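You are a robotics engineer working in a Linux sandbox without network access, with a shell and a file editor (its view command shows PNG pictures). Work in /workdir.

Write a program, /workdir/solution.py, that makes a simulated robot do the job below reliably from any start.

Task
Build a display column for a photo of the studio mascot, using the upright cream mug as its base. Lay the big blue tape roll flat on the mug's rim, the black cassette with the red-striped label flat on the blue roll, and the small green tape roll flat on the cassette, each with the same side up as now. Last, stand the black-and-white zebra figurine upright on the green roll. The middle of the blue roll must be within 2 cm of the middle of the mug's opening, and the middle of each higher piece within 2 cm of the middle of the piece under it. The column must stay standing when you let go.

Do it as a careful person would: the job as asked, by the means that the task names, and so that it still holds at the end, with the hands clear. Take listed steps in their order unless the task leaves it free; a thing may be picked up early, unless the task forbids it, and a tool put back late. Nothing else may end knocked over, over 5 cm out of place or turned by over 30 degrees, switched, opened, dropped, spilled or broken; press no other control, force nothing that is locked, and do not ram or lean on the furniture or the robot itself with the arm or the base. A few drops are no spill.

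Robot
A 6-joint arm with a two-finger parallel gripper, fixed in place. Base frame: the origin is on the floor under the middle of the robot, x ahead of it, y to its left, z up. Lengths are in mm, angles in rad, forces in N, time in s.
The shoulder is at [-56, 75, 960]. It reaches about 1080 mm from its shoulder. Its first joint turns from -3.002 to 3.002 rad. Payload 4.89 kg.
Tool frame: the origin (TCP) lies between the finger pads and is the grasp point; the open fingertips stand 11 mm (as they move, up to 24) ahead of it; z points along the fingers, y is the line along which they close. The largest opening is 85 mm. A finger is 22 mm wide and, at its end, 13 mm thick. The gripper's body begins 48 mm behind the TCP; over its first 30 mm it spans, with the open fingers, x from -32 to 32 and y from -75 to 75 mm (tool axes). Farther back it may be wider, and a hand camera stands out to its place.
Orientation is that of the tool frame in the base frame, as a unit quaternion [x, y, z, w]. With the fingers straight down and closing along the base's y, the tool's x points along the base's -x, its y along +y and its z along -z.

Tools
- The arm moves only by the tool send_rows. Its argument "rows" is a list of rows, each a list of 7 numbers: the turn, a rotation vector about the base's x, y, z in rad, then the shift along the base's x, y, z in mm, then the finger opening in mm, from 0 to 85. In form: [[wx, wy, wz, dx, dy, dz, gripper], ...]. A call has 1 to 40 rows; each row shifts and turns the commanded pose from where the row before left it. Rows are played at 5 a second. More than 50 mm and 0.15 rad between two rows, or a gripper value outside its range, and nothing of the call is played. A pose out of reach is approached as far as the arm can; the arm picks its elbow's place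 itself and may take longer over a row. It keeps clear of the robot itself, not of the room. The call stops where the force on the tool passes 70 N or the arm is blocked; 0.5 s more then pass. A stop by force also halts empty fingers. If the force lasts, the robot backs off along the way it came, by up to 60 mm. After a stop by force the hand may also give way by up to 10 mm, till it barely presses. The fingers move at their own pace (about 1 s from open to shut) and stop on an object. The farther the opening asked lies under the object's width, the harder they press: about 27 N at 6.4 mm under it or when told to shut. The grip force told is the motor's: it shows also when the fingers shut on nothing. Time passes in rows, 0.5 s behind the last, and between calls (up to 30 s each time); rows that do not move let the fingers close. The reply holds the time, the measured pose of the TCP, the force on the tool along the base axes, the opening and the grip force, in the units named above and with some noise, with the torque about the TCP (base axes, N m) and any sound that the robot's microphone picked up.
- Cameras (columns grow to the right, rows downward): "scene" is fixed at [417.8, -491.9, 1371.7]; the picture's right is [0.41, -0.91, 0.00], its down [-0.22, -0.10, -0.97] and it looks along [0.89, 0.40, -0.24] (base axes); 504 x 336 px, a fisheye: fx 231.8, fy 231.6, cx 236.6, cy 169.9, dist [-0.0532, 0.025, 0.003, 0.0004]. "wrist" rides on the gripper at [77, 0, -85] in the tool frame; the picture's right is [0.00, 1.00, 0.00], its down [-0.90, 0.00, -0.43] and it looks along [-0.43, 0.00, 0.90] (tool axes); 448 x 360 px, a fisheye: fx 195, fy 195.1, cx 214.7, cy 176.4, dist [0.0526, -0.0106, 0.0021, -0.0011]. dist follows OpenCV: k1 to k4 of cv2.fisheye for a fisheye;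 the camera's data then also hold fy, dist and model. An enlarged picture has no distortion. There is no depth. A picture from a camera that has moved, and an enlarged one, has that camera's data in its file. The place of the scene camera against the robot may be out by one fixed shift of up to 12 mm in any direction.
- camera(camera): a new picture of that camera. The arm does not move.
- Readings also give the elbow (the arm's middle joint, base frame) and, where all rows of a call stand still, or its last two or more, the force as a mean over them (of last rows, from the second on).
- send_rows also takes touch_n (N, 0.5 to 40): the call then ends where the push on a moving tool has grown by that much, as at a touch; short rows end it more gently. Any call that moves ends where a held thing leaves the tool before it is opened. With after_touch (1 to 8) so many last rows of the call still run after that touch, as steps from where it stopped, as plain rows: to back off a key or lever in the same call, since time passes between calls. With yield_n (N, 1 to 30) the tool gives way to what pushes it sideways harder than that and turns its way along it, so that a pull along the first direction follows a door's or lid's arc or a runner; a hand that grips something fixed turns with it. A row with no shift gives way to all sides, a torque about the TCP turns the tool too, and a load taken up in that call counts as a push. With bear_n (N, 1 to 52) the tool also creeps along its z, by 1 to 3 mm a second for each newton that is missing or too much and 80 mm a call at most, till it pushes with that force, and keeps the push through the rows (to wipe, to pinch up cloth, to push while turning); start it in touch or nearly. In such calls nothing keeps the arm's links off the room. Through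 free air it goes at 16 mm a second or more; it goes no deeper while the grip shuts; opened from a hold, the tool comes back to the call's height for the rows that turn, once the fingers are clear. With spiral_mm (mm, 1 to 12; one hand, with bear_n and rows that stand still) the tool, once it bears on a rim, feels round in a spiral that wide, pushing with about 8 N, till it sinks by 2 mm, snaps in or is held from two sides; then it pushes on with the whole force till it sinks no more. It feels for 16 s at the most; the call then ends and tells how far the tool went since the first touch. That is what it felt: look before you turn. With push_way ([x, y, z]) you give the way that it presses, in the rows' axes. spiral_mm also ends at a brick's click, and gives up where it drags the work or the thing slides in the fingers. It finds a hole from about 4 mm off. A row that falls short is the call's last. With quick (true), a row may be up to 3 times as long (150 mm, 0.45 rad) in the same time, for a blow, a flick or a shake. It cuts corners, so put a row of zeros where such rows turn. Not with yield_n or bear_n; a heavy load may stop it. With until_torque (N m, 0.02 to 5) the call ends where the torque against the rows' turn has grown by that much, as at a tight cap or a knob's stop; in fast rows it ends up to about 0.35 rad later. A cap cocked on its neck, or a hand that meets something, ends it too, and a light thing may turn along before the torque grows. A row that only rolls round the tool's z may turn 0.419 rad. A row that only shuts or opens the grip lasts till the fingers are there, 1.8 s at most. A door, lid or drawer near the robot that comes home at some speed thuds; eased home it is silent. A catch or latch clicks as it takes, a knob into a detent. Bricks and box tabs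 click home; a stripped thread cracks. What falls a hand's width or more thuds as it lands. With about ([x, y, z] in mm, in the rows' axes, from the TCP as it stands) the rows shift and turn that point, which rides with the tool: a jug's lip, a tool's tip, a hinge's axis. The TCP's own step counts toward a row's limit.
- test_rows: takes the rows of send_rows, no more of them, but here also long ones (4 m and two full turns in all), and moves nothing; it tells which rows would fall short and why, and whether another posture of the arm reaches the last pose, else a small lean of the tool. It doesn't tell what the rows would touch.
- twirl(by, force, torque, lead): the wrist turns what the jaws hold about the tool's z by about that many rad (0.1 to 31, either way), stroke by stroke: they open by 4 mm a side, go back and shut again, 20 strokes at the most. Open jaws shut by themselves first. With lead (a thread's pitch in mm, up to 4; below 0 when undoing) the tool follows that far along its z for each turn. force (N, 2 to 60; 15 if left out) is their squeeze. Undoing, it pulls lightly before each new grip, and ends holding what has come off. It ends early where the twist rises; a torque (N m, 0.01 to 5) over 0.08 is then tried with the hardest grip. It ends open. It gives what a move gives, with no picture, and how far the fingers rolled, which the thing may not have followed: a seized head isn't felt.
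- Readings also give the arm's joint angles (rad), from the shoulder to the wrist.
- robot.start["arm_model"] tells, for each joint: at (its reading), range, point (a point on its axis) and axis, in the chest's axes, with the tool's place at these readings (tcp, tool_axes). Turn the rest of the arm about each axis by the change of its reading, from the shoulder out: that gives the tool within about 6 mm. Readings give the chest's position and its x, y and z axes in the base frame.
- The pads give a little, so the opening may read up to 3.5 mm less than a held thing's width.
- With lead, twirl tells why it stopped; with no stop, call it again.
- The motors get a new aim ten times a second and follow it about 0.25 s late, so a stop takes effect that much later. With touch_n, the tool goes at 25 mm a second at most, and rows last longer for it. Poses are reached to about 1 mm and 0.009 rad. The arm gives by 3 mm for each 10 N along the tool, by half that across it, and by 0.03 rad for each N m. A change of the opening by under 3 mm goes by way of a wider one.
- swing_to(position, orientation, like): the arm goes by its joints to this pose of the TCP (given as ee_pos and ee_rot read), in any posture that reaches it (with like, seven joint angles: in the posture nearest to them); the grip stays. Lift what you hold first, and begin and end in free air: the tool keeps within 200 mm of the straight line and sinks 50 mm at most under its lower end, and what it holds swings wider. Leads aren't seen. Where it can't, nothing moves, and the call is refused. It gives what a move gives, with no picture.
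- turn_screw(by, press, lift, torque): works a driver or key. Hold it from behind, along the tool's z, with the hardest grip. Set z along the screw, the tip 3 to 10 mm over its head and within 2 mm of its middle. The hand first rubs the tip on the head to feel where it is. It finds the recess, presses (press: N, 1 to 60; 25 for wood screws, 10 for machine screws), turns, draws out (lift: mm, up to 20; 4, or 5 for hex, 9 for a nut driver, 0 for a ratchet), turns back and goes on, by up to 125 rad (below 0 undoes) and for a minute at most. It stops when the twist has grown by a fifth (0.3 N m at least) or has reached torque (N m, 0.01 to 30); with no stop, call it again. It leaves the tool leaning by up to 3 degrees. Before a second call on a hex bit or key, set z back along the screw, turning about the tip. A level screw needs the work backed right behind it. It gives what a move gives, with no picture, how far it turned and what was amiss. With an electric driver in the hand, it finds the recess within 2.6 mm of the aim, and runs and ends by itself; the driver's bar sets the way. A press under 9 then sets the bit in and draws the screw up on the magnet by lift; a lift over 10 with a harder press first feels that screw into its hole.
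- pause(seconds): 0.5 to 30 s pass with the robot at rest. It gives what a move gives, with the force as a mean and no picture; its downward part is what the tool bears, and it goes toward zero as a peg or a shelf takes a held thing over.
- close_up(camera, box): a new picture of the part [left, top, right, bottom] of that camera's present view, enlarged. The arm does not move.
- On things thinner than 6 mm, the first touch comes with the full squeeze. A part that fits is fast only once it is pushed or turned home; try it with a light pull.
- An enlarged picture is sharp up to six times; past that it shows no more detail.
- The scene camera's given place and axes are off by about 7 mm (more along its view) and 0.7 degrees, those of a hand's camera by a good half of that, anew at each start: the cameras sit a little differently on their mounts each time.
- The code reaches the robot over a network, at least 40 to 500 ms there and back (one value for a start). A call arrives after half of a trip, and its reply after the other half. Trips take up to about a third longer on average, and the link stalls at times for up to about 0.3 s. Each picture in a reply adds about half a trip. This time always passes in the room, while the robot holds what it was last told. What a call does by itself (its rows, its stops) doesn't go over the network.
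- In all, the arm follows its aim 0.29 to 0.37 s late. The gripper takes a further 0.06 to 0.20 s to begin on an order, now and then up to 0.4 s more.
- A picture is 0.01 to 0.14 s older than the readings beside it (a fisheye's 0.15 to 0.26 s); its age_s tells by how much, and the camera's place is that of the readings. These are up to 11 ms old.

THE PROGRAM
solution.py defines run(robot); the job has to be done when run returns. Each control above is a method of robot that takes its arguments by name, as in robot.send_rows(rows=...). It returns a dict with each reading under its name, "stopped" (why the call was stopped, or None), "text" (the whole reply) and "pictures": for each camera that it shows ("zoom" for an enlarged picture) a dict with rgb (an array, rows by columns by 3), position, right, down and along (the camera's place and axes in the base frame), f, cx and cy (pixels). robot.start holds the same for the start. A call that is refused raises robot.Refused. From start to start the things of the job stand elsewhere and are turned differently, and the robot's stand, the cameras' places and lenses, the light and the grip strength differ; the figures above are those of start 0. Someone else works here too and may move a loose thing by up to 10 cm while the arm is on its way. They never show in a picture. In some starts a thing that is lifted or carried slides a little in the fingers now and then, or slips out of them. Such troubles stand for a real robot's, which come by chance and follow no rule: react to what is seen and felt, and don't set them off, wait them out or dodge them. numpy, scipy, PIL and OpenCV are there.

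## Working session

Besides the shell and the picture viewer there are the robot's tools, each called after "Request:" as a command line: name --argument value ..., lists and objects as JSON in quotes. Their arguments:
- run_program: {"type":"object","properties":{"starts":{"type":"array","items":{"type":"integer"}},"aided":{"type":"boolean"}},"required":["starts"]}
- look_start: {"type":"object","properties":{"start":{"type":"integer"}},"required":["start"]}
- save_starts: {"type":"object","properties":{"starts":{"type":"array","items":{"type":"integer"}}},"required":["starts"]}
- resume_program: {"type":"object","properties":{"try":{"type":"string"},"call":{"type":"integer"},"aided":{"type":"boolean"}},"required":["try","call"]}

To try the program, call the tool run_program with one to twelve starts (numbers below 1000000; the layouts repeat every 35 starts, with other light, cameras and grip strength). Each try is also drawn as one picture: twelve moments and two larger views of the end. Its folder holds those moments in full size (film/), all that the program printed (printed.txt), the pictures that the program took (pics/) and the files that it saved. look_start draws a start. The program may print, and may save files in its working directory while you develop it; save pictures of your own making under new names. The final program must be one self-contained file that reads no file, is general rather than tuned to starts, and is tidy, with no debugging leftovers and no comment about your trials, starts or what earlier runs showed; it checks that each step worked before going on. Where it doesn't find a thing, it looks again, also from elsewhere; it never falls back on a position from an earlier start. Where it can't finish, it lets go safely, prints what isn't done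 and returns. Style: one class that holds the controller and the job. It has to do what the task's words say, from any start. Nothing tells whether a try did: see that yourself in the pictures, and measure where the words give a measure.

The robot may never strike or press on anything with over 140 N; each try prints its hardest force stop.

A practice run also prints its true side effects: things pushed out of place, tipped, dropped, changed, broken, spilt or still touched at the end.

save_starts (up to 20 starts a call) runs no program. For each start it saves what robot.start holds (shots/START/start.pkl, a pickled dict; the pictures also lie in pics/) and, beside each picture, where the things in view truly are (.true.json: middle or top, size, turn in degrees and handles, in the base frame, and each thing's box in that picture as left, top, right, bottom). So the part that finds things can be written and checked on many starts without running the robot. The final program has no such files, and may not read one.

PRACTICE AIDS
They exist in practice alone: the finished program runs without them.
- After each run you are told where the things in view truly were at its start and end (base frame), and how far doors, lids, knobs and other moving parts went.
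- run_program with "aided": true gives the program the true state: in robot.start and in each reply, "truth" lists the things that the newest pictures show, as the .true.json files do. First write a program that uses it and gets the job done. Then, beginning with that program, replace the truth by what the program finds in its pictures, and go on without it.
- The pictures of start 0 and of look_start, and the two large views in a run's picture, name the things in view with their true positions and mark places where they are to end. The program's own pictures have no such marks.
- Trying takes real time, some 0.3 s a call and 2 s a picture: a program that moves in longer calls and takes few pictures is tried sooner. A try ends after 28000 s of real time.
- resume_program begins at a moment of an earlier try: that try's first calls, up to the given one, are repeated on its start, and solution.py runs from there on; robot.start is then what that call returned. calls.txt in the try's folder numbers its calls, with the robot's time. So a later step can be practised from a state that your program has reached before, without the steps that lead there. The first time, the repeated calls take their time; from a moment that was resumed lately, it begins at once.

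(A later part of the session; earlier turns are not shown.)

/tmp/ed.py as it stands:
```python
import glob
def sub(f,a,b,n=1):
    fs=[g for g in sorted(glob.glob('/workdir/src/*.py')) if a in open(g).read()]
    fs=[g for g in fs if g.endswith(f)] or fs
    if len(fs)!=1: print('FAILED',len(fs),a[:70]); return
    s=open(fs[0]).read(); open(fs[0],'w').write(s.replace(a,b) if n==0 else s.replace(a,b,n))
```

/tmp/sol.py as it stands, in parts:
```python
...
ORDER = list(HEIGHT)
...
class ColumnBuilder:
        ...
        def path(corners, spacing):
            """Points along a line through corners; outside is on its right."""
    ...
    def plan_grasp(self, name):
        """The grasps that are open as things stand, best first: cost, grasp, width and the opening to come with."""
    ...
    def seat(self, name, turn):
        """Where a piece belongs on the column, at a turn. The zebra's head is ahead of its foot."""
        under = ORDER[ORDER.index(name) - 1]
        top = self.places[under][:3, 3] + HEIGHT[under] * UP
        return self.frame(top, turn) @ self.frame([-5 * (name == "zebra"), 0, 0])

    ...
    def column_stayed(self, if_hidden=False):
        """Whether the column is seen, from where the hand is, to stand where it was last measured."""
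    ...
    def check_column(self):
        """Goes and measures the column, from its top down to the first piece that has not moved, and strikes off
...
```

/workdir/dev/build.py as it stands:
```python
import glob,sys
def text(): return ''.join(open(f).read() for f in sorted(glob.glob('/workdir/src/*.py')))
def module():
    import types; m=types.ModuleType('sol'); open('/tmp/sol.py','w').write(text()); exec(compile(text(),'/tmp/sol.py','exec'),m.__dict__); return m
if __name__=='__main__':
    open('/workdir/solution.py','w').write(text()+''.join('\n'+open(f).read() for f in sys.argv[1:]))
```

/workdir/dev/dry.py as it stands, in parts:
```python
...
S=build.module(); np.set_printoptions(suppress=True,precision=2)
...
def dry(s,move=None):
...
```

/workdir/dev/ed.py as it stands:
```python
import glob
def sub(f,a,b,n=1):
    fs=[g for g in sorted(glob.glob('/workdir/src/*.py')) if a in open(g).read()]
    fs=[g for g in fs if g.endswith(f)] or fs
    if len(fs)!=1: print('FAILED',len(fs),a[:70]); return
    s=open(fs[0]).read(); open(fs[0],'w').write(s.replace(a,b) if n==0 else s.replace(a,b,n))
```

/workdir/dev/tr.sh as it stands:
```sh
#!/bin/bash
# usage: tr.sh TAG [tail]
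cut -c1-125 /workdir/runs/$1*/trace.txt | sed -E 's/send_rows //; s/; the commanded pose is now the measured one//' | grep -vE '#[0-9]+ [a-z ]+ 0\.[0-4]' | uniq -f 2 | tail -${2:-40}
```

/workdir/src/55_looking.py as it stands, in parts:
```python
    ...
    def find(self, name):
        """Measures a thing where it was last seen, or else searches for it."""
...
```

Request:
run_program --starts '[49,30,10,9]' --aided true

```text
start 49: the program ran to its end; ended at 123 s after 53 calls; force stops 0; side effects: zebra is still touched; picture: runs/036_start49/film.png
truly, at the start (base frame, mm): masking tape middle [730.0, 16.0, 812.0], turned 145.0 degrees; mug middle [628.0, -115.0, 847.0], turned 122.0 degrees; cassette middle [824.0, 121.0, 804.0], turned -135.0 degrees; insulating tape middle [907.0, -4.0, 809.0], turned 102.0 degrees; zebra figurine middle [402.0, -706.0, 1056.0], turned -157.0 degrees
truly, at the end (base frame, mm): masking tape middle [730.0, 16.0, 812.0], turned 145.0 degrees; mug middle [628.0, -115.0, 847.0], turned 122.0 degrees; cassette middle [824.0, 121.0, 804.0], turned -135.0 degrees; insulating tape middle [907.0, -4.0, 809.0], turned 102.0 degrees; zebra figurine middle [405.0, -714.0, 1095.0], turned -153.0 degrees; direct box middle [415.0, -684.0, 992.0], turned -140.0 degrees; white drive cord middle [570.0, -709.0, 1022.0]; preamp low cut knob middle [426.0, -690.0, 893.0], turned to 40.0 degrees (shut 0.0, open 270.0); preamp trim knob middle [338.0, -779.0, 893.0], turned to 135.0 degrees (shut 0.0, open 270.0); slim hard drive middle [552.0, -619.0, 980.0], turned -135.0 degrees; preamp gain knob middle [299.0, -818.0, 893.0], turned to 30.0 degrees (shut 0.0, open 270.0); microphone clip middle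 [301.0, -920.0, 1009.0], turned -161.0 degrees; compressor input knob middle [405.0, -697.0, 838.0], turned to 70.0 degrees (shut 0.0, open 270.0); compressor threshold knob middle [370.0, -733.0, 838.0], turned to 137.0 degrees (shut 0.0, open 270.0); compressor ratio knob middle [334.0, -768.0, 838.0], turned to 204.0 degrees (shut 0.0, open 270.0); compressor attack knob middle [299.0, -803.0, 838.0], turned to 131.0 degrees (shut 0.0, open 270.0)
truly, parts that move: interface level dial turns from 0 (shut) to 270 (open) degrees: 130 at the start, 130 to 130 on the way, 130 at the end; piano c 2 key turns from 0 (shut) to 3 (open) degrees: -0 at the start, -0 to -0 on the way, -0 at the end; interface link button slides from 0 (shut) to 2 (open) mm: -0 at the start, -0 to -0 on the way, -0 at the end; recorder record button slides from 0 (shut) to 2 (open) mm: -0 at the start, -0 to -0 on the way, -0 at the end; interface cut button slides from 0 (shut) to 2 (open) mm: -0 at the start, -0 to -0 on the way, -0 at the end; interface 48v button slides from 0 (shut) to 2 (open) mm: -0 at the start, -0 to -0 on the way, -0 at the end; recorder play button slides from 0 (shut) to 2 (open) mm: -0 at the start, -0 to -0 on the way, -0 at the end; interface mute button slides from 0 (shut) to 2 (open) mm: -0 at the start, -0 to -0 on the way, -0 at the end
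0 [65, -70, -3, 9, 22, 44] 
1 [89, -72, 0, 13, 36, 43] 
3 [88, -73, -1, 13, 33, 42] 
5 [88, -73, -2, 14, 31, 40] 
7 [89, -73, -2, 14, 29, 40] 
end [89, -73, -2, 14, 30, 40]
Not done: blue roll, cassette, green roll, zebra not on the column.

start 30: the program ran to its end; ended at 105 s after 53 calls; force stops 0; side effects: zebra is still touched; picture: runs/036_start30/film.png
truly, at the start (base frame, mm): masking tape middle [614.0, 281.0, 812.0], turned 49.0 degrees; mug middle [655.0, 121.0, 847.0], turned -167.0 degrees; cassette middle [657.0, 449.0, 804.0], turned -90.0 degrees; insulating tape middle [915.0, 245.0, 809.0], turned 84.0 degrees; zebra figurine middle [884.0, -415.0, 1056.0], turned -112.0 degrees; space bar middle [637.0, -106.0, 807.0], slid to -0.0 (shut 0.0, open 2.0); alt key middle [639.0, -36.0, 807.0], slid to -0.0 (shut 0.0, open 2.0); c key middle [656.0, -67.0, 809.0], slid to -0.0 (shut 0.0, open 2.0); v key middle [655.0, -85.0, 809.0], slid to -0.0 (shut 0.0, open 2.0); x key middle [656.0, -48.0, 809.0], slid to -0.0 (shut 0.0, open 2.0); fn key middle [639.0, -13.0, 807.0], slid to -0.0 (shut 0.0, open 2.0); b key middle [655.0, -104.0, 809.0], slid to -0.0 (shut 0.0, open 2.0); z key middle [657.0, -29.0, 809.0], slid to -0.0 (shut 0.0, open 2.0); n key middle [654.0, -122.0, 809.0], slid to -0.0 (shut 0.0, open 2.0); f key middle [674.0, -76.0, 810.0], slid to -0.0 (shut 0.0, open 2.0); d key middle [674.0, -58.0, 810.0], slid to -0.0 (shut 0.0, open 2.0)
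truly, at the end (base frame, mm): masking tape middle [614.0, 281.0, 812.0], turned 49.0 degrees; mug middle [655.0, 121.0, 847.0], turned -167.0 degrees; cassette middle [657.0, 449.0, 804.0], turned -90.0 degrees; insulating tape middle [915.0, 245.0, 809.0], turned 84.0 degrees; zebra figurine middle [882.0, -413.0, 1109.0], turned -108.0 degrees; direct box middle [877.0, -390.0, 992.0], turned -95.0 degrees; white drive cord middle [1005.0, -298.0, 1022.0]; preamp low cut knob middle [889.0, -387.0, 893.0], turned to 40.0 degrees (shut 0.0, open 270.0); preamp trim knob middle [889.0, -512.0, 893.0], turned to 135.0 degrees (shut 0.0, open 270.0); slim hard drive middle [928.0, -248.0, 980.0], turned -90.0 degrees; preamp gain knob middle [889.0, -567.0, 893.0], turned to 30.0 degrees (shut 0.0, open 270.0); microphone clip middle [963.0, -638.0, 1009.0], turned -116.0 degrees; controller dim button middle [835.0, -274.0, 899.0], slid to -0.0 (shut 0.0, open 2.0); compressor input knob middle [879.0, -407.0, 838.0], turned to 70.0 degrees (shut 0.0, open 270.0); compressor threshold knob middle [879.0, -457.0, 838.0], turned to 137.0 degrees (shut 0.0, open 270.0); compressor ratio knob middle [879.0, -507.0, 838.0], turned to 204.0 degrees (shut 0.0, open 270.0)
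truly, parts that move: space bar slides from 0 (shut) to 2 (open) mm: -0 at the start, -0 to -0 on the way, -0 at the end; alt key slides from 0 (shut) to 2 (open) mm: -0 at the start, -0 to -0 on the way, -0 at the end; c key slides from 0 (shut) to 2 (open) mm: -0 at the start, -0 to -0 on the way, -0 at the end; v key slides from 0 (shut) to 2 (open) mm: -0 at the start, -0 to -0 on the way, -0 at the end; x key slides from 0 (shut) to 2 (open) mm: -0 at the start, -0 to -0 on the way, -0 at the end; fn key slides from 0 (shut) to 2 (open) mm: -0 at the start, -0 to -0 on the way, -0 at the end; b key slides from 0 (shut) to 2 (open) mm: -0 at the start, -0 to -0 on the way, -0 at the end; z key slides from 0 (shut) to 2 (open) mm: -0 at the start, -0 to -0 on the way, -0 at the end
0 [66, -65, -4, 9, 22, 45] 
4 [67, -67, -4, 9, 23, 44] 
end [67, -68, -4, 9, 24, 43]
Not done: blue roll, cassette, green roll, zebra not on the column.

start 10: the program ran to its end; ended at 134 s after 55 calls; force stops 0; side effects: zebra is still touched; picture: runs/036_start10/film.png
truly, at the start (base frame, mm): masking tape middle [730.0, -35.0, 812.0], turned 134.0 degrees; mug middle [621.0, -127.0, 847.0], turned 130.0 degrees; cassette middle [798.0, 100.0, 804.0], turned -135.0 degrees; insulating tape middle [916.0, -112.0, 809.0], turned -42.0 degrees; zebra figurine middle [402.0, -706.0, 1056.0], turned -157.0 degrees
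truly, at the end (base frame, mm): masking tape middle [730.0, -35.0, 812.0], turned 134.0 degrees; mug middle [621.0, -127.0, 847.0], turned 130.0 degrees; cassette middle [798.0, 100.0, 804.0], turned -135.0 degrees; insulating tape middle [916.0, -112.0, 809.0], turned -42.0 degrees; zebra figurine middle [402.0, -707.0, 1109.0], turned -154.0 degrees; direct box middle [415.0, -684.0, 992.0], turned -140.0 degrees; white drive cord middle [570.0, -709.0, 1022.0]; preamp low cut knob middle [426.0, -690.0, 893.0], turned to 40.0 degrees (shut 0.0, open 270.0); preamp trim knob middle [338.0, -779.0, 893.0], turned to 135.0 degrees (shut 0.0, open 270.0); slim hard drive middle [552.0, -619.0, 980.0], turned -135.0 degrees; preamp gain knob middle [299.0, -818.0, 893.0], turned to 30.0 degrees (shut 0.0, open 270.0); microphone clip middle [301.0, -920.0, 1009.0], turned -161.0 degrees; controller dim button middle [467.0, -572.0, 899.0], slid to -0.0 (shut 0.0, open 2.0); compressor input knob middle [405.0, -697.0, 838.0], turned to 70.0 degrees (shut 0.0, open 270.0); compressor threshold knob middle [370.0, -733.0, 838.0], turned to 137.0 degrees (shut 0.0, open 270.0); compressor ratio knob middle [334.0, -768.0, 838.0], turned to 204.0 degrees (shut 0.0, open 270.0)
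truly, parts that move: interface level dial turns from 0 (shut) to 270 (open) degrees: 130 at the start, 130 to 130 on the way, 130 at the end; recorder record button slides from 0 (shut) to 2 (open) mm: -0 at the start, -0 to -0 on the way, -0 at the end; recorder play button slides from 0 (shut) to 2 (open) mm: -0 at the start, -0 to -0 on the way, -0 at the end; interface link button slides from 0 (shut) to 2 (open) mm: -0 at the start, -0 to -0 on the way, -0 at the end; interface cut button slides from 0 (shut) to 2 (open) mm: -0 at the start, -0 to -0 on the way, -0 at the end; interface 48v button slides from 0 (shut) to 2 (open) mm: -0 at the start, -0 to -0 on the way, -0 at the end; interface mute button slides from 0 (shut) to 2 (open) mm: -0 at the start, -0 to -0 on the way, -0 at the end; interface phase button slides from 0 (shut) to 2 (open) mm: -0 at the start, -0 to -0 on the way, -0 at the end
0 [66, -70, -3, 9, 21, 44] 
1 [70, -70, -3, 8, 27, 42] 
6 [69, -72, -4, 9, 27, 42] 
end [69, -72, -3, 9, 27, 42]
Not done: blue roll, cassette, green roll, zebra not on the column.

start 9: the program ran to its end; ended at 117 s after 56 calls; force stops 0; side effects: zebra is still touched; picture: runs/036_start9/film.png
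truly, at the start (base frame, mm): masking tape middle [640.0, 410.0, 812.0], turned -90.0 degrees; mug middle [642.0, 245.0, 847.0], turned -9.0 degrees; cassette middle [595.0, 534.0, 804.0], turned -90.0 degrees; insulating tape middle [882.0, 467.0, 809.0], turned 106.0 degrees; zebra figurine middle [883.0, -315.0, 1056.0], turned -112.0 degrees
truly, at the end (base frame, mm): masking tape middle [640.0, 410.0, 812.0], turned -90.0 degrees; mug middle [642.0, 245.0, 847.0], turned -9.0 degrees; cassette middle [595.0, 534.0, 804.0], turned -90.0 degrees; insulating tape middle [882.0, 467.0, 809.0], turned 106.0 degrees; zebra figurine middle [884.0, -314.0, 1104.0], turned -110.0 degrees; direct box middle [877.0, -290.0, 992.0], turned -95.0 degrees; white drive cord middle [1004.0, -199.0, 1022.0]; preamp low cut knob middle [889.0, -287.0, 893.0], turned to 40.0 degrees (shut 0.0, open 270.0); preamp trim knob middle [889.0, -412.0, 893.0], turned to 135.0 degrees (shut 0.0, open 270.0); slim hard drive middle [928.0, -148.0, 980.0], turned -90.0 degrees; preamp gain knob middle [889.0, -467.0, 893.0], turned to 30.0 degrees (shut 0.0, open 270.0); controller dim button middle [835.0, -174.0, 899.0], slid to -0.0 (shut 0.0, open 2.0); microphone clip middle [963.0, -538.0, 1009.0], turned -116.0 degrees; compressor input knob middle [879.0, -307.0, 838.0], turned to 70.0 degrees (shut 0.0, open 270.0); compressor threshold knob middle [879.0, -357.0, 838.0], turned to 137.0 degrees (shut 0.0, open 270.0); compressor ratio knob middle [879.0, -407.0, 838.0], turned to 204.0 degrees (shut 0.0, open 270.0)
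truly, parts that move: interface level dial turns from 0 (shut) to 270 (open) degrees: 130 at the start, 130 to 130 on the way, 130 at the end; piano c 2 key turns from 0 (shut) to 3 (open) degrees: -0 at the start, -0 to -0 on the way, -0 at the end; piano d 2 key turns from 0 (shut) to 3 (open) degrees: -0 at the start, -0 to -0 on the way, -0 at the end; piano e 2 key turns from 0 (shut) to 3 (open) degrees: -0 at the start, -0 to -0 on the way, -0 at the end; interface link button slides from 0 (shut) to 2 (open) mm: -0 at the start, -0 to -0 on the way, -0 at the end; interface cut button slides from 0 (shut) to 2 (open) mm: -0 at the start, -0 to -0 on the way, -0 at the end; interface 48v button slides from 0 (shut) to 2 (open) mm: -0 at the start, -0 to -0 on the way, -0 at the end; interface mute button slides from 0 (shut) to 2 (open) mm: -0 at the start, -0 to -0 on the way, -0 at the end
0 [65, -70, -4, 9, 22, 44] 
5 [67, -70, -4, 9, 27, 42] 
end [68, -71, -4, 8, 27, 42]
Not done: blue roll, cassette, green roll, zebra not on the column.
```

```bash
cd /workdir/dev; grep -n -A3 'carry_beside' ../runs/035_start49/trace.txt | head -12; grep -n -A4 'carry_beside' ../runs/035_start56/trace.txt | head -8; cat show.py; cat v.py; cat moved.py
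```

```text
34:36 109 carry_beside
35-37 112 column_stayed
36-38 112   #19 mug 0.71 10 err [14.0, -1.8, 0.0] tilt 0.0/0
37-38 112  NOT stayed
--
72:72 189 carry_beside
73-73 192 column_stayed
74-74 192   #36 mug 0.56 14 err [-3.7, -2.3, 0.0] tilt 0.0/0
75-74 192  NOT stayed
--
110:110 267 carry_beside
111-111 275 locate cassette
50:53 172 carry_beside
51-54 176 column_stayed
52-55 176   #32 mug 0.29 5 err [-0.7, -8.6, 0.0] tilt 0.0/0
53-55 176  NOT stayed
54-55 176 check_column
--
77:88 243 carry_beside
78-89 247 !! send_rows stopped in row 9: the held thing left the tool; the commanded pose is now the measured one [561.9, -126.1, 878.3] 0.1 [0.2, 0.1, -1.0] []
import sys; sys.path.insert(0,'/workdir/dev')
from view import *; import build
S=build.module(); np.set_printoptions(suppress=True,precision=1)
ims=[]
for a in sys.argv[1:]:
    tag,ks=a.split(':'); b,recs=run(tag,S)
    for k in map(int,ks.split(',')):
        r=recs[k]; p=restore(b,r); im=gam(p['rgb'][...,::-1].copy(),0.8)
        for n,f in r['fits'][-4:]:
            if f[0] is not None: im=draw(b,n,p,f[0],0,im)
        cv2.putText(im,f'{tag} #{k}',(2,12),0,0.45,(0,255,255),1); ims.append(im)
sheet(ims,3,'/tmp/o.png')
import sys,pickle,numpy as np,cv2
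out=[]
for a in sys.argv[1:]:
    run,ks=a.split(':'); recs=pickle.load(open(f'/workdir/runs/{run}/log.pkl','rb'))[1]
    for k in ks.split(','):
        im=cv2.resize(recs[int(k)]['pic']['rgb'][...,::-1].copy(),(660,660),interpolation=cv2.INTER_CUBIC); cv2.putText(im,f'{run} {k}',(5,20),0,.6,(0,255,255),2); out.append(im)
while len(out)%2: out.append(out[0]*0)
cv2.imwrite('/tmp/o.png',np.vstack([np.hstack(out[i:i+2]) for i in range(0,len(out),2)]))
import sys; sys.path.insert(0,'/workdir/dev')
from view import *
np.set_printoptions(suppress=True,precision=0)
for tag in sys.argv[1:]:
  for d in sorted(glob.glob(f'/workdir/runs/{tag}*')):
    try: st,recs=pickle.load(open(d+'/log.pkl','rb'))
    except: continue
    s=int(d.split('start')[1]); D=np.linalg.inv(truedesk(s)); first={}; touched=set()
    for k,r in enumerate(recs):
        if r['held']: touched.add(r['held'][0])
        if r['grip']==0 and not r['held'] and len(r['column'])==3: touched.add('green roll')
        for n,t in r['truth'].items():
            P=truepose(t)
            if n in first and n not in touched and np.linalg.norm((P-first[n])[:3,3])>6:
                print(d.split('/')[-1],k,n,'col',len(r['column']),(D@first[n])[:3,3],'->',(D@P)[:3,3],'tilt',t['tilt'],'dyaw',np.degrees(np.arctan2(*(np.linalg.inv(first[n])@P)[1::-1,0])).round())
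            first[n]=P
```

```bash
cd /workdir/dev; python3 show.py 035_start49:19,36 035_start56:32; python3 moved.py 02 030 031 032 033 035 2>&1 | cut -c1-150 | tail -30
```

```text
021_start12 8 blue roll col 1 [ 199. -296.  800.] -> [ 207. -216.  800.] tilt 0 dyaw -1.0
024_start17 8 blue roll col 1 [ 158. -261.  800.] -> [ 144. -352.  800.] tilt 0 dyaw -1.0
024_start22 23 cassette col 2 [ 199. -294.  800.] -> [ 269. -265.  800.] tilt 0 dyaw 4.0
024_start7 25 green roll col 2 [ 213. -381.  800.] -> [ 218. -373.  800.] tilt 0 dyaw 1.0
028_start7 15 cassette col 2 [ 155. -414.  800.] -> [ 114. -233.  800.] tilt 180 dyaw 0.0
029_start15 8 blue roll col 1 [  68. -348.  800.] -> [  87. -426.  800.] tilt 0 dyaw -1.0
029_start15 31 mug col 1 [ 101. -537.  800.] -> [ 111. -606.  789.] tilt 31 dyaw -5.0
029_start15 32 mug col 1 [ 111. -606.  789.] -> [  47. -501.  769.] tilt 89 dyaw -24.0
030_start15 14 blue roll col 1 [  68. -348.  800.] -> [  82. -419.  800.] tilt 0 dyaw 3.0
030_start31 12 mug col 1 [ 101. -537.  800.] -> [  50. -510.  800.] tilt 0 dyaw 3.0
031_start44 19 mug col 1 [  73. -502.  800.] -> [  63. -537.  800.] tilt 0 dyaw -30.0
032_start39 8 blue roll col 1 [ 119. -342.  800.] -> [ 111. -405.  800.] tilt 0 dyaw -1.0
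032_start46 95 green roll col 3 [ 261. -226.  800.] -> [ 220. -286.  800.] tilt 0 dyaw -0.0
033_start47 8 blue roll col 1 [ 199. -296.  800.] -> [ 184. -228.  800.] tilt 0 dyaw 2.0
033_start49 12 mug col 1 [  93. -492.  800.] -> [ 117. -545.  800.] tilt 0 dyaw -1.0
033_start55 37 green roll col 3 [  67. -137.  800.] -> [ 116. -212.  800.] tilt 0 dyaw 1.0
033_start58 8 blue roll col 1 [  94. -449.  800.] -> [ 130. -356.  800.] tilt 0 dyaw -2.0
035_start56 14 blue roll col 1 [  94. -355.  800.] -> [ 191. -360.  800.] tilt 0 dyaw 0.0
```

View /tmp/o.png

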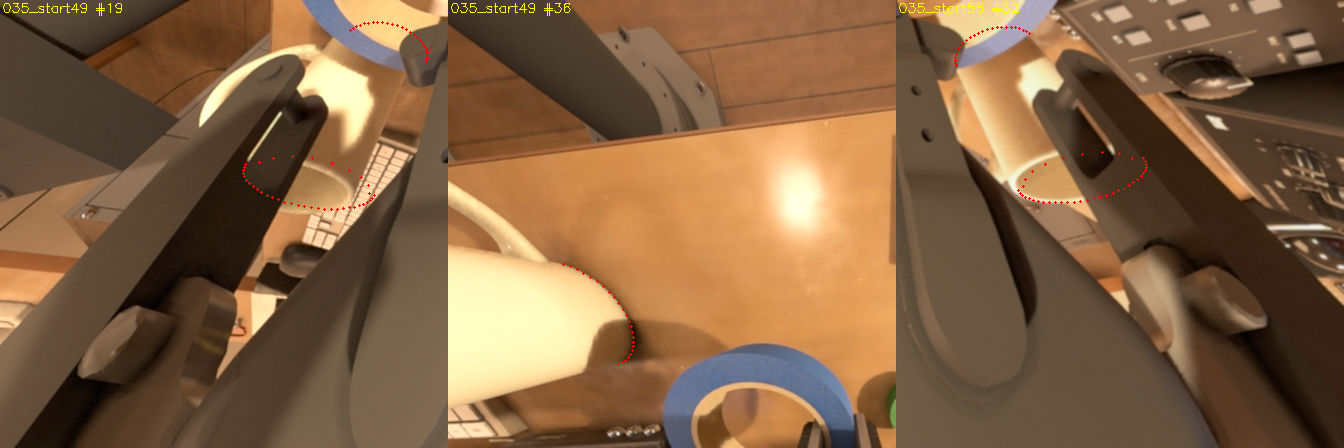

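```bash
cd /workdir/dev; for d in ../runs/033* ../runs/035* ../runs/030*; do echo -n "$(basename $d) "; awk '/ hover/{h=1} h&&/column_stayed/{getline; print; exit}' $d/trace.txt | cut -c1-70; done
```

```text
033_start47 51 149   #28 mug 0.91 10 err [1.4, 0.2, 0.0] tilt 0.0/0
033_start48 41 119   #20 mug 1.0 12 err [1.7, -3.4, 0.0] tilt 0.0/0
033_start49 44 110   #22 mug 1.0 17 err [-2.6, -0.3, 0.0] tilt 0.0/0
033_start50 49 120   #26 mug 0.0 0 err [1.3, 0.8, 0.0] tilt 0.0/0
033_start51 40 93   #20 mug 1.0 16 err [-3.1, -0.8, 0.0] tilt 0.0/0
033_start52 43 101   #20 mug 1.0 13 err [-2.1, 1.5, 0.0] tilt 0.0/0
033_start53 41 107   #20 mug 1.0 17 err [-2.3, -0.7, 0.0] tilt 0.0/0
033_start54 48 107   #26 mug 1.0 13 err [-0.4, 3.7, 0.0] tilt 0.0/0
033_start55 40 102   #20 mug 0.27 4 err [4.1, -2.4, 0.0] tilt 0.0/0
033_start56 47 125   #26 mug 1.0 18 err [-0.8, -2.0, 0.0] tilt 0.0/0
033_start57 40 111   #20 mug 1.0 19 err [-3.3, -1.8, 0.0] tilt 0.0/0
033_start58 50 132   #27 mug 0.0 0 err [-0.2, 0.8, 0.0] tilt 0.0/0
035_start49 79 202   #39 mug 0.75 6 err [0.1, -1.9, 0.0] tilt 0.0/0
035_start56 60 186   #35 mug 1.0 19 err [-1.3, -2.5, 0.0] tilt 0.0/0
030_start15 52 122   #23 mug 1.0 12 err [3.8, 0.6, 0.0] tilt 0.0/0
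030_start21 37 73   #17 mug 0.3 3 err [-1.3, 0.4, 0.0] tilt 0.0/0
030_start25 36 85   #17 mug 0.61 11 err [-1.5, -1.1, 0.0] tilt 0.0/0
030_start26 39 74   #17 mug 0.93 14 err [-3.3, -1.8, 0.0] tilt 0.0/0
030_start28 36 76   #17 mug 0.36 4 err [0.7, -1.9, 0.0] tilt 0.0/0
030_start31 37 86   #17 mug 0.31 5 err [7.5, -60.4, 0.0] tilt 0.0/0
030_start33 37 79   #17 mug 0.7 7 err [2.0, 1.2, 0.0] tilt 0.0/0
```

```bash
cd /workdir/dev; python3 - <<'E'
from ed import sub
sub('','''        name, turns, bare = self.held[0], np.arange(36) * np.pi / 18, len(self.column) == 1
''','''        name, turns = self.held[0], np.arange(36) * np.pi / 18
''')
sub('','''if (attempt or bare and not self.column_stayed()) and not self.check_column():''','''if attempt and not self.check_column():''')
sub('','''self.column_stayed(if_hidden=bare) or attempt % 2''','''self.column_stayed() or attempt % 2''')
sub('','''def column_stayed(self, if_hidden=False):''','''def column_stayed(self):''')
sub('','''        return if_hidden
''','''        return False
''')
sub('','''if share > 0.6 and count > 11:''','''if share > 0.6 and count > 9:''')
sub('','''heading, tilt, depth), tilt + heading / 3
''','''heading, tilt, depth), 3 + tilt + heading / 3
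''')
sub('','''        """Groups of ways to hold a piece: the width between the pads, tool poses in the piece's frame, their costs."""
''','''        """Groups of ways to hold a piece: the width between the pads, tool poses in the piece's frame, their costs.
        The zebra is best held by a flat hand with a finger under its chin, which stops it if it slides."""
''')
E
cat > /tmp/d6.py <<'E'
import sys; sys.path.insert(0,'/workdir/dev')
from dry import *
def only(b,D,T):
    def stack_all(_f=b.stack_all):
        for n in S.ORDER[1:4]: T[n]=b.places[n]=b.seat(n,0); b.column.append(n)
        _f()
    b.stack_all=stack_all
for s in map(int,sys.argv[1:]): dry(s,only)
E
(python3 /tmp/d6.py 0 3 4 5 7 9 10 11 12 14 15 16 17 18 > /tmp/a.txt 2>&1 &) ; python3 /tmp/d6.py 19 20 21 23 24 25 26 27 28 30 31 32 33 34| cut -c1-200; sleep 15; cut -c1-200 /tmp/a.txt
```

```text
19 | scan391 | zebr t65 w44 h-100 d7 | The column stands. | sim87 cpu12
20 | scan401 | zebr t0 w34 h0 d-24 | The column stands. | sim85 cpu20
21 | scan397 | zebr t72 w44 h-120 d5 | The column stands. | sim85 cpu10
23 | scan377 | zebr t65 w44 h-65 d12 | The column stands. | sim89 cpu22
24 | scan375 | zebr t26 w34 h0 d-21 | The column stands. | sim90 cpu17
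25 | scan401 | zebr t65 w44 h-80 d12 | The column stands. | sim93 cpu16
26 | scan401 | zebr t0 w34 h0 d-24 | The column stands. | sim86 cpu19
27 | scan393 | zebr t65 w44 h-90 d12 | The column stands. | sim86 cpu16
28 | scan401 | zebr t0 w34 h0 d-24 | The column stands. | sim88 cpu28
30 | scan377 | zebr t65 w44 h-65 d12 | The column stands. | sim87 cpu22
31 | scan401 | zebr t65 w44 h-65 d12 | The column stands. | sim81 cpu21
32 | scan401 | zebr t0 w34 h0 d-24 | The column stands. | sim88 cpu19
33 | scan396 | zebr t65 w44 h-65 d12 | The column stands. | sim87 cpu16
34 | scan386 | zebr t65 w44 h-65 d12 | The column stands. | sim88 cpu19
0 | scan401 | zebr t65 w44 h-65 d12 | The column stands. | sim82 cpu19
3 | scan401 | zebr t0 w34 h0 d-24 | The column stands. | sim87 cpu19
4 | scan396 | zebr t65 w44 h-65 d12 | The column stands. | sim87 cpu19
5 | scan401 | zebr t0 w34 h0 d-24 | The column stands. | sim93 cpu18
7 | scan401 | zebr t65 w44 h-65 d12 | The column stands. | sim84 cpu19
9 | scan401 | zebr t65 w44 h-65 d12 | The column stands. | sim83 cpu19
10 | scan401 | zebr t0 w34 h0 d-24 | The column stands. | sim87 cpu20
11 | scan401 | zebr t0 w34 h0 d-24 | The column stands. | sim88 cpu26
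12 | scan401 | zebr t65 w44 h-15 d12 | The column stands. | sim87 cpu16
14 | scan401 | zebr t0 w34 h0 d-24 | The column stands. | sim88 cpu17
15 | scan391 | zebr t65 w44 h-65 d12 | The column stands. | sim86 cpu14
16 | scan401 | zebr t65 w44 h-65 d12 | The column stands. | sim82 cpu22
17 | scan401 | zebr t65 w44 h-80 d12 | The column stands. | sim91 cpu15
18 | scan401 | zebr t65 w44 h-65 d12 | The column stands. | sim86 cpu17
```

```bash
cd /workdir/dev; cat > /tmp/d7.py <<'E'
import sys; sys.path.insert(0,'/workdir/dev')
from dry import *
def only(b,D,T):
    def stack_all(_f=b.stack_all):
        for n in S.ORDER[1:4]: T[n]=b.places[n]=b.seat(n,0); b.column.append(n)
        b.find('zebra')
        wp=b.with_putting; pre={}
        def w(n,p): pre['p']=p; return wp(n,p)
        b.with_putting=w
        plans=b.plan_grasp('zebra')
        for P in (pre['p'],plans):
          for w in (34,44):
            p=[x for x in P if x[2]==w][:1]
            for c,g,_,o in p: print('   ',w,round(c,1),'t%.0f h%.0f'%(np.degrees(np.arccos(-g[2,2])),np.degrees(np.arctan2(-g[0,1],g[1,1]))),o,end='')
          print(' |',end='')
    b.stack_all=stack_all
for s in map(int,sys.argv[1:]): dry(s,only)
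E
(python3 /tmp/d7.py 3 5 10 11 14 12 > /tmp/a.txt 2>&1 &) ; python3 /tmp/d7.py 20 24 26 28 32 0| cut -c1-200; sleep 5; cut -c1-200 /tmp/a.txt
```

```text
    34 5.3 t0 h0 58    44 5.0 t65 h-70 68 |    34 5.3 t0 h0 58    44 5.8 t65 h-65 68 |20 | scan401 | sim33 cpu15
    34 5.8 t26 h0 58    44 5.0 t65 h-65 68 |    34 5.8 t26 h0 58    44 5.8 t65 h-65 68 |24 | scan375 | sim38 cpu13
    34 5.2 t0 h0 58    44 5.0 t65 h-70 68 |    34 5.2 t0 h0 58    44 5.8 t65 h-65 68 |26 | scan401 | sim33 cpu11
    34 5.2 t0 h0 58    44 5.0 t65 h-70 68 |    34 5.2 t0 h0 58    44 5.8 t65 h-65 68 |28 | scan401 | sim34 cpu14
    34 5.2 t0 h0 58    44 5.0 t65 h-70 68 |    34 5.2 t0 h0 58    44 5.8 t65 h-65 68 |32 | scan401 | sim36 cpu10
    44 5.0 t65 h-70 68 |    44 5.5 t65 h-65 68 |0 | scan401 | sim33 cpu10
    34 5.3 t0 h0 58    44 5.0 t65 h-70 68 |    34 5.3 t0 h0 58    44 5.8 t65 h-65 68 |3 | scan401 | sim33 cpu14
    34 5.3 t0 h0 58    44 5.0 t65 h-70 68 |    34 5.5 t0 h0 58    44 5.8 t65 h-65 68 |5 | scan401 | sim34 cpu7
    34 5.3 t0 h0 58    44 5.0 t65 h-70 68 |    34 5.3 t0 h0 58    44 5.8 t65 h-65 68 |10 | scan401 | sim34 cpu12
    34 5.2 t0 h0 58    44 5.0 t65 h-70 68 |    34 5.2 t0 h0 58    44 5.8 t65 h-65 68 |11 | scan401 | sim34 cpu11
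    34 5.3 t0 h0 58    44 5.0 t65 h-70 68 |    34 5.3 t0 h0 58    44 5.8 t65 h-65 68 |14 | scan401 | sim35 cpu12
    44 6.0 t65 h-15 68 |    44 6.2 t65 h-15 68 |12 | scan401 | sim35 cpu7
```

```bash
cd /workdir/dev; python3 - <<'E'
from ed import sub
sub('','''depth), 3 + tilt + heading / 3''','''depth), 4.5 + tilt + heading / 3''')
E
python3 /tmp/d6.py 14 24 | cut -c1-200; python3 build.py x_log.py
```

```text
14 | scan401 | zebr t65 w44 h-65 d12 | The column stands. | sim86 cpu18
24 | scan375 | zebr t65 w44 h-65 d12 | The column stands. | sim91 cpu21
```

Request:
run_program --starts '[49,47,59,61,63,67]' --aided true

```text
start 49: the program ran to its end; ended at 369 s after 153 calls; force stops 0; side effects: none; picture: runs/037_start49/film.png
truly, at the start (base frame, mm): masking tape middle [730.0, 16.0, 812.0], turned 145.0 degrees; mug middle [628.0, -115.0, 847.0], turned 122.0 degrees; cassette middle [824.0, 121.0, 804.0], turned -135.0 degrees; insulating tape middle [907.0, -4.0, 809.0], turned 102.0 degrees; zebra figurine middle [402.0, -706.0, 1056.0], turned -157.0 degrees
truly, at the end (base frame, mm): masking tape middle [638.0, -130.0, 907.0], turned 144.0 degrees; mug middle [628.0, -115.0, 847.0], turned 122.0 degrees; cassette middle [639.0, -131.0, 924.0], turned -120.0 degrees; insulating tape middle [638.0, -131.0, 938.0], turned 84.0 degrees; zebra figurine middle [638.0, -125.0, 991.0], turned -99.0 degrees
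truly, parts that move: interface level dial turns from 0 (shut) to 270 (open) degrees: 130 at the start, 130 to 130 on the way, 130 at the end; piano c 2 key turns from 0 (shut) to 3 (open) degrees: -0 at the start, -0 to -0 on the way, -0 at the end; interface link button slides from 0 (shut) to 2 (open) mm: -0 at the start, -0 to -0 on the way, -0 at the end; interface cut button slides from 0 (shut) to 2 (open) mm: -0 at the start, -0 to -0 on the way, -0 at the end; recorder record button slides from 0 (shut) to 2 (open) mm: -0 at the start, -0 to -0 on the way, -0 at the end; interface 48v button slides from 0 (shut) to 2 (open) mm: -0 at the start, -0 to -0 on the way, -0 at the end; recorder play button slides from 0 (shut) to 2 (open) mm: -0 at the start, -0 to -0 on the way, -0 at the end; interface mute button slides from 0 (shut) to 2 (open) mm: -0 at the start, -0 to -0 on the way, -0 at the end
The column stands.

start 47: the program ran to its end; ended at 460 s after 180 calls; force stops 0; side effects: none; picture: runs/037_start47/film.png
truly, at the start (base frame, mm): masking tape middle [553.0, -699.0, 812.0], turned 125.0 degrees; mug middle [361.0, -597.0, 847.0], turned 124.0 degrees; cassette middle [665.0, -563.0, 804.0], turned 180.0 degrees; insulating tape middle [557.0, -851.0, 809.0], turned -21.0 degrees; zebra figurine middle [-215.0, -834.0, 1056.0], turned 158.0 degrees; ctrl key middle [211.0, -590.0, 807.0], slid to -0.0 (shut 0.0, open 2.0); fn key middle [187.0, -589.0, 807.0], slid to -0.0 (shut 0.0, open 2.0); shift key middle [201.0, -608.0, 809.0], slid to -0.0 (shut 0.0, open 2.0); piano a 2 key middle [333.0, -542.0, 730.0], turned to -0.0 degrees (shut 0.0, open 3.0); piano g 2 key middle [358.0, -542.0, 730.0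], turned to -0.0 degrees (shut 0.0, open 3.0); caps key middle [205.0, -626.0, 810.0], slid to -0.0 (shut 0.0, open 2.0); piano b 2 key middle [310.0, -541.0, 730.0], turned to -0.0 degrees (shut 0.0, open 3.0); piano f 2 key middle [381.0, -541.0, 730.0], turned to -0.0 degrees (shut 0.0, open 3.0); alt key middle [164.0, -589.0, 807.0], slid to -0.0 (shut 0.0, open 2.0); piano c 3 key middle [287.0, -542.0, 730.0], turned to -0.0 degrees (shut 0.0, open 3.0); piano e 2 key middle [404.0, -542.0, 730.0], turned to -0.0 degrees (shut 0.0, open 3.0)
truly, at the end (base frame, mm): masking tape middle [454.0, -591.0, 907.0], turned 98.0 degrees; mug middle [445.0, -575.0, 847.0], turned 118.0 degrees; cassette middle [454.0, -590.0, 924.0], turned -160.0 degrees; insulating tape middle [557.0, -851.0, 809.0], turned -21.0 degrees; zebra figurine middle [-215.0, -834.0, 1056.0], turned 158.0 degrees
truly, parts that move: ctrl key slides from 0 (shut) to 2 (open) mm: -0 at the start, -0 to -0 on the way, -0 at the end; fn key slides from 0 (shut) to 2 (open) mm: -0 at the start, -0 to -0 on the way, -0 at the end; shift key slides from 0 (shut) to 2 (open) mm: -0 at the start, -0 to -0 on the way, -0 at the end; piano a 2 key turns from 0 (shut) to 3 (open) degrees: -0 at the start, -0 to -0 on the way, -0 at the end; piano g 2 key turns from 0 (shut) to 3 (open) degrees: -0 at the start, -0 to -0 on the way, -0 at the end; caps key slides from 0 (shut) to 2 (open) mm: -0 at the start, -0 to -0 on the way, -0 at the end; piano b 2 key turns from 0 (shut) to 3 (open) degrees: -0 at the start, -0 to -0 on the way, -0 at the end; piano f 2 key turns from 0 (shut) to 3 (open) degrees: -0 at the start, -0 to -0 on the way, -0 at the end
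Trying again: there is no room to get at the green roll.
Trying again: there is no room to get at the green roll.
Trying again: there is no room to get at the green roll.
Trying again: there is no room to get at the green roll.
Trying again: there is no room to get at the green roll.
Trying again: there is no room to get at the green roll.
Trying again: there is no room to get at the green roll.
Trying again: there is no room to get at the green roll.
Trying again: there is no room to get at the green roll.
Trying again: there is no room to get at the green roll.
Trying again: there is no room to get at the green roll.
Trying again: there is no room to get at the green roll.
Trying again: there is no room to get at the green roll.
Trying again: there is no room to get at the green roll.
Stopped: too many things went wrong.
Not done: green roll, zebra not on the column.

start 59: the program ran to its end; ended at 364 s after 155 calls; force stops 0; side effects: none; picture: runs/037_start59/film.png
truly, at the start (base frame, mm): masking tape middle [781.0, -17.0, 812.0], turned -129.0 degrees; mug middle [703.0, -125.0, 847.0], turned 153.0 degrees; cassette middle [936.0, 112.0, 804.0], turned -135.0 degrees; insulating tape middle [898.0, -126.0, 809.0], turned -93.0 degrees
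truly, at the end (base frame, mm): masking tape middle [719.0, -133.0, 907.0], turned -137.0 degrees; mug middle [703.0, -125.0, 847.0], turned 153.0 degrees; cassette middle [720.0, -133.0, 924.0], turned -110.0 degrees; insulating tape middle [720.0, -133.0, 938.0], turned -113.0 degrees; zebra figurine middle [721.0, -127.0, 991.0], turned -96.0 degrees
truly, parts that move: interface level dial turns from 0 (shut) to 270 (open) degrees: 130 at the start, 130 to 130 on the way, 130 at the end; piano c 2 key turns from 0 (shut) to 3 (open) degrees: -0 at the start, -0 to -0 on the way, -0 at the end; piano d 2 key turns from 0 (shut) to 3 (open) degrees: -0 at the start, -0 to -0 on the way, -0 at the end; piano e 2 key turns from 0 (shut) to 3 (open) degrees: -0 at the start, -0 to -0 on the way, -0 at the end; interface link button slides from 0 (shut) to 2 (open) mm: -0 at the start, -0 to -0 on the way, -0 at the end; interface cut button slides from 0 (shut) to 2 (open) mm: -0 at the start, -0 to -0 on the way, -0 at the end; recorder record button slides from 0 (shut) to 2 (open) mm: -0 at the start, -0 to -0 on the way, -0 at the end; interface 48v button slides from 0 (shut) to 2 (open) mm: -0 at the start, -0 to -0 on the way, -0 at the end
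The column stands.

start 61: the program ran to its end; ended at 361 s after 148 calls; force stops 0; side effects: none; picture: runs/037_start61/film.png
truly, at the start (base frame, mm): masking tape middle [663.0, -23.0, 812.0], turned 137.0 degrees; mug middle [531.0, -128.0, 847.0], turned 179.0 degrees; cassette middle [816.0, 11.0, 804.0], turned -135.0 degrees; insulating tape middle [746.0, -145.0, 809.0], turned -28.0 degrees; zebra figurine middle [331.0, -706.0, 1056.0], turned -157.0 degrees; wooden shim middle [693.0, -361.0, 973.0], turned -149.0 degrees; leather pick pouch middle [744.0, -394.0, 982.0], turned 143.0 degrees; controller trim a knob middle [535.0, -375.0, 869.0], turned to 135.0 degrees (shut 0.0, open 270.0); interface level dial middle [606.0, -296.0, 846.0], turned to 130.0 degrees (shut 0.0, open 270.0); controller trim b knob middle [518.0, -391.0, 869.0], turned to 150.0 degrees (shut 0.0, open 270.0); tick key middle [512.0, -284.0, 814.0], slid to -0.0 (shut 0.0, open 2.0); tab key middle [496.0, -274.0, 812.0], slid to -0.0 (shut 0.0, open 2.0); caps key middle [482.0, -262.0, 810.0], slid to -0.0 (shut 0.0, open 2.0); esc key middle [522.0, -299.0, 815.0], slid to -0.0 (shut 0.0, open 2.0); shift key middle [466.0, -252.0, 809.0], slid to -0.0 (shut 0.0, open 2.0); ctrl key middle [460.0, -233.0, 807.0], slid to -0.0 (shut 0.0, open 2.0)
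truly, at the end (base frame, mm): masking tape middle [550.0, -129.0, 907.0], turned 109.0 degrees; mug middle [531.0, -128.0, 847.0], turned 179.0 degrees; cassette middle [550.0, -130.0, 924.0], turned -160.0 degrees; insulating tape middle [549.0, -130.0, 938.0], turned -50.0 degrees; zebra figurine middle [552.0, -123.0, 991.0], turned -100.0 degrees
truly, parts that move: controller trim a knob turns from 0 (shut) to 270 (open) degrees: 135 at the start, 135 to 135 on the way, 135 at the end; interface level dial turns from 0 (shut) to 270 (open) degrees: 130 at the start, 130 to 130 on the way, 130 at the end; controller trim b knob turns from 0 (shut) to 270 (open) degrees: 150 at the start, 150 to 150 on the way, 150 at the end; tick key slides from 0 (shut) to 2 (open) mm: -0 at the start, -0 to -0 on the way, -0 at the end; tab key slides from 0 (shut) to 2 (open) mm: -0 at the start, -0 to -0 on the way, -0 at the end; caps key slides from 0 (shut) to 2 (open) mm: -0 at the start, -0 to -0 on the way, -0 at the end; esc key slides from 0 (shut) to 2 (open) mm: -0 at the start, -0 to -0 on the way, -0 at the end; shift key slides from 0 (shut) to 2 (open) mm: -0 at the start, -0 to -0 on the way, -0 at the end
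The column stands.

start 63: the program ran to its end; ended at 336 s after 155 calls; force stops 0; side effects: none; picture: runs/037_start63/film.png
truly, at the start (base frame, mm): masking tape middle [720.0, 24.0, 812.0], turned 115.0 degrees; mug middle [606.0, -86.0, 847.0], turned -76.0 degrees; cassette middle [846.0, 105.0, 804.0], turned -135.0 degrees; insulating tape middle [909.0, 32.0, 809.0], turned 106.0 degrees; zebra figurine middle [367.0, -671.0, 1056.0], turned -157.0 degrees; direct box middle [380.0, -648.0, 992.0], turned -140.0 degrees; computer middle [701.0, -557.0, 1221.0], turned -135.0 degrees
truly, at the end (base frame, mm): masking tape middle [601.0, -69.0, 907.0], turned 95.0 degrees; mug middle [606.0, -86.0, 847.0], turned -76.0 degrees; cassette middle [600.0, -68.0, 924.0], turned -110.0 degrees; insulating tape middle [599.0, -68.0, 938.0], turned 87.0 degrees; zebra figurine middle [596.0, -61.0, 991.0], turned -87.0 degrees
truly, parts that move: recorder record button slides from 0 (shut) to 2 (open) mm: -0 at the start, -0 to -0 on the way, -0 at the end; recorder play button slides from 0 (shut) to 2 (open) mm: -0 at the start, -0 to -0 on the way, -0 at the end; recorder check button slides from 0 (shut) to 2 (open) mm: -0 at the start, -0 to -0 on the way, -0 at the end; recorder new button slides from 0 (shut) to 2 (open) mm: -0 at the start, -0 to -0 on the way, -0 at the end; interface level dial turns from 0 (shut) to 270 (open) degrees: 130 at the start, 130 to 130 on the way, 130 at the end; interface link button slides from 0 (shut) to 2 (open) mm: -0 at the start, -0 to -0 on the way, -0 at the end; interface cut button slides from 0 (shut) to 2 (open) mm: -0 at the start, -0 to -0 on the way, -0 at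 the end; interface 48v button slides from 0 (shut) to 2 (open) mm: -0 at the start, -0 to -0 on the way, -0 at the end
The column stands.

start 67: the program ran to its end; ended at 374 s after 169 calls; force stops 0; side effects: none; picture: runs/037_start67/film.png
truly, at the start (base frame, mm): masking tape middle [516.0, 459.0, 812.0], turned -157.0 degrees; mug middle [553.0, 280.0, 847.0], turned 115.0 degrees; cassette middle [538.0, 618.0, 804.0], turned -90.0 degrees; insulating tape middle [740.0, 530.0, 809.0], turned 131.0 degrees; zebra figurine middle [784.0, -265.0, 1056.0], turned -112.0 degrees; fn key middle [539.0, 137.0, 807.0], slid to -0.0 (shut 0.0, open 2.0); ctrl key middle [540.0, 161.0, 807.0], slid to -0.0 (shut 0.0, open 2.0); wooden shim middle [795.0, 235.0, 973.0], turned -104.0 degrees; shift key middle [558.0, 151.0, 809.0], slid to -0.0 (shut 0.0, open 2.0)
truly, at the end (base frame, mm): masking tape middle [561.0, 263.0, 907.0], turned 171.0 degrees; mug middle [553.0, 280.0, 847.0], turned 115.0 degrees; cassette middle [562.0, 264.0, 924.0], turned -130.0 degrees; insulating tape middle [561.0, 264.0, 938.0], turned 105.0 degrees; zebra figurine middle [557.0, 270.0, 991.0], turned -60.0 degrees
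truly, parts that move: fn key slides from 0 (shut) to 2 (open) mm: -0 at the start, -0 to -0 on the way, -0 at the end; ctrl key slides from 0 (shut) to 2 (open) mm: -0 at the start, -0 to -0 on the way, -0 at the end; shift key slides from 0 (shut) to 2 (open) mm: -0 at the start, -0 to -0 on the way, -0 at the end; recorder play button slides from 0 (shut) to 2 (open) mm: -0 at the start, -0 to -0 on the way, -0 at the end; recorder check button slides from 0 (shut) to 2 (open) mm: -0 at the start, -0 to -0 on the way, -0 at the end; recorder new button slides from 0 (shut) to 2 (open) mm: -0 at the start, -0 to -0 on the way, -0 at the end; recorder power button slides from 0 (shut) to 2 (open) mm: -0 at the start, -0 to -0 on the way, -0 at the end; interface link button slides from 0 (shut) to 2 (open) mm: -0 at the start, -0 to -0 on the way, -0 at the end
The column stands.
```

```bash
cd /workdir/dev; python3 moved.py 037 | cut -c1-150; cat view.py | head -60; ./tr.sh 037_start47 200 | grep -n -m1 -A14 'stack green'
```

```text
037_start47 12 mug col 1 [ 113. -477.  800.] -> [  92. -395.  800.] tilt 0 dyaw -6.0
import numpy as np, pickle, cv2, sys
from scipy.spatial.transform import Rotation as Rot
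sys.path.insert(0,'/workdir/dev')
from explib import proj
def load(run): return pickle.load(open(f'/workdir/runs/{run}/log.pkl','rb'))
def rect(c,O,U,V,ur,vr,s=2.5,grid=20):
    u=np.arange(ur[0],ur[1],1/s); v=np.arange(vr[0],vr[1],1/s)
    uu,vv=np.meshgrid(u,v); P=np.array(O,float)+uu[...,None]*np.array(U,float)+vv[...,None]*np.array(V,float)
    q=proj(c,P).astype(np.float32)
    im=cv2.remap(c['rgb'][...,::-1].copy(),q[...,0],q[...,1],cv2.INTER_CUBIC)
    if grid:
        ov=im.copy()
        for a in range(int(np.ceil(ur[0]/grid))*grid,int(ur[1]),grid):
            X=int((a-ur[0])*s); cv2.line(ov,(X,0),(X,im.shape[0]),(0,255,0),1)
        for a in range(int(np.ceil(vr[0]/grid))*grid,int(vr[1]),grid):
            Y=int((a-vr[0])*s); cv2.line(ov,(0,Y),(im.shape[1],Y),(0,255,0),1)
        im=cv2.addWeighted(im,0.75,ov,0.25,0)
        for a in range(int(np.ceil(ur[0]/grid/2))*grid*2,int(ur[1]),grid*2): cv2.putText(im,str(a),(int((a-ur[0])*s),12),0,0.4,(0,255,255),1)
        for a in range(int(np.ceil(vr[0]/grid/2))*grid*2,int(vr[1]),grid*2): cv2.putText(im,str(a),(0,int((a-vr[0])*s)),0,0.4,(0,255,255),1)
    return im
def gam(im,g=0.6): return (255*(im/255.)**g).astype(np.uint8)
def sheet(ims,n,path):
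    H=max(i.shape[0] for i in ims); W=max(i.shape[1] for i in ims)
    ims=[np.pad(i,((0,H-i.shape[0]),(0,W-i.shape[1]),(0,0))) for i in ims]
    while len(ims)%n: ims.append(np.zeros_like(ims[0]))
    cv2.imwrite(path,np.vstack([np.hstack(ims[i:i+n]) for i in range(0,len(ims),n)]))
def rays(c,uv):
    uv=np.atleast_2d(np.array(uv,float)); x=(uv[:,0]-c['cx'])/c['f']; y=(uv[:,1]-c['cy'])/c.get('fy',c['f'])
    if c.get('model')=='fisheye':
        t=np.hypot(x,y); th=t.copy(); k=c['dist']
        for i in range(10): th=t/(1+k[0]*th**2+k[1]*th**4+k[2]*th**6+k[3]*th**8)
        d=np.c_[np.sin(th)*x/t,np.sin(th)*y/t,np.cos(th)]
    else: d=np.c_[x,y,np.ones(len(x))]
    d=d@np.array([c['right'],c['down'],c['along']]); return d/np.linalg.norm(d,axis=1)[:,None]
POSE=pickle.load(open('/workdir/pose.pkl','rb'))
def todesk(c,s):
    th,t=POSE[s]; R=Rot.from_euler('z',-th,degrees=True).as_matrix(); c=dict(c)
    c['position']=R@(c['position']-np.r_[t,0])
    for k in('right','down','along'): c[k]=R@c[k]
    return c
def start(s): return pickle.load(open(f'/workdir/shots/{s}/start.pkl','rb'))
def tri(obs):
    A=np.zeros((3,3));b=np.zeros(3)
    for c,uv in obs:
        d=rays(c,uv)[0]; M=np.eye(3)-np.outer(d,d); A+=M; b+=M@c['position']
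    P=np.linalg.solve(A,b); return np.round(P),[round(float(np.linalg.norm(proj(c,P)-uv)),1) for c,uv in obs]
import types
def fake(S,st):
    return S.ColumnBuilder(types.SimpleNamespace(start=st))
def truedesk(s):
    th,t=POSE[s%35]; a=np.radians(th); M=np.eye(4); M[:2,:2]=[[np.cos(a),-np.sin(a)],[np.sin(a),np.cos(a)]]; M[:2,3]=t+M[:2,:2]@[450,650]; return M
import json
NAMES={'mug':'mug','masking tape':'blue roll','cassette':'cassette','insulating tape':'green roll','zebra figurine':'zebra'}
def truepose(t):
    n=NAMES[t['name']]; a=np.radians(t['yaw']); p=np.array(t['centre'],float); p[2]=t['foot_top_z'][0]
    if n=='mug': p[:2]-=19*np.array([np.cos(a),np.sin(a)])
    if n=='zebra': a+=np.pi; p[:2]-=12.5*np.array([np.cos(a),np.sin(a)])
    M=np.eye(4); M[:2,:2]=[[np.cos(a),-np.sin(a)],[np.sin(a),np.cos(a)]]; M[:3,3]=p; return M
def truths(s):
    T={}
64:85 223 stack green roll
65-85 223 locate green roll
66-87 228   #35 green roll 1.0 64 err [-0.5, 0.1, 0.0] tilt 0.0/0
67-87 228 pick green roll
68-87 228 pull_out green roll
69-88 236 locate green roll
70-90 238   #36 green roll 1.0 64 err [-0.3, -0.1, 0.0] tilt 0.0/0
71-90 238 check_column
72-90 238 locate cassette
73-92 242   #37 cassette 0.83 103 err [-0.4, 0.2, 0.0] tilt 0.0/0
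74-92 242 stack green roll
75-92 242 locate green roll
76-94 246   #38 green roll 1.0 64 err [-0.1, -0.0, 0.0] tilt 0.0/0
77-94 246 pick green roll
78-94 246 pull_out green roll
```

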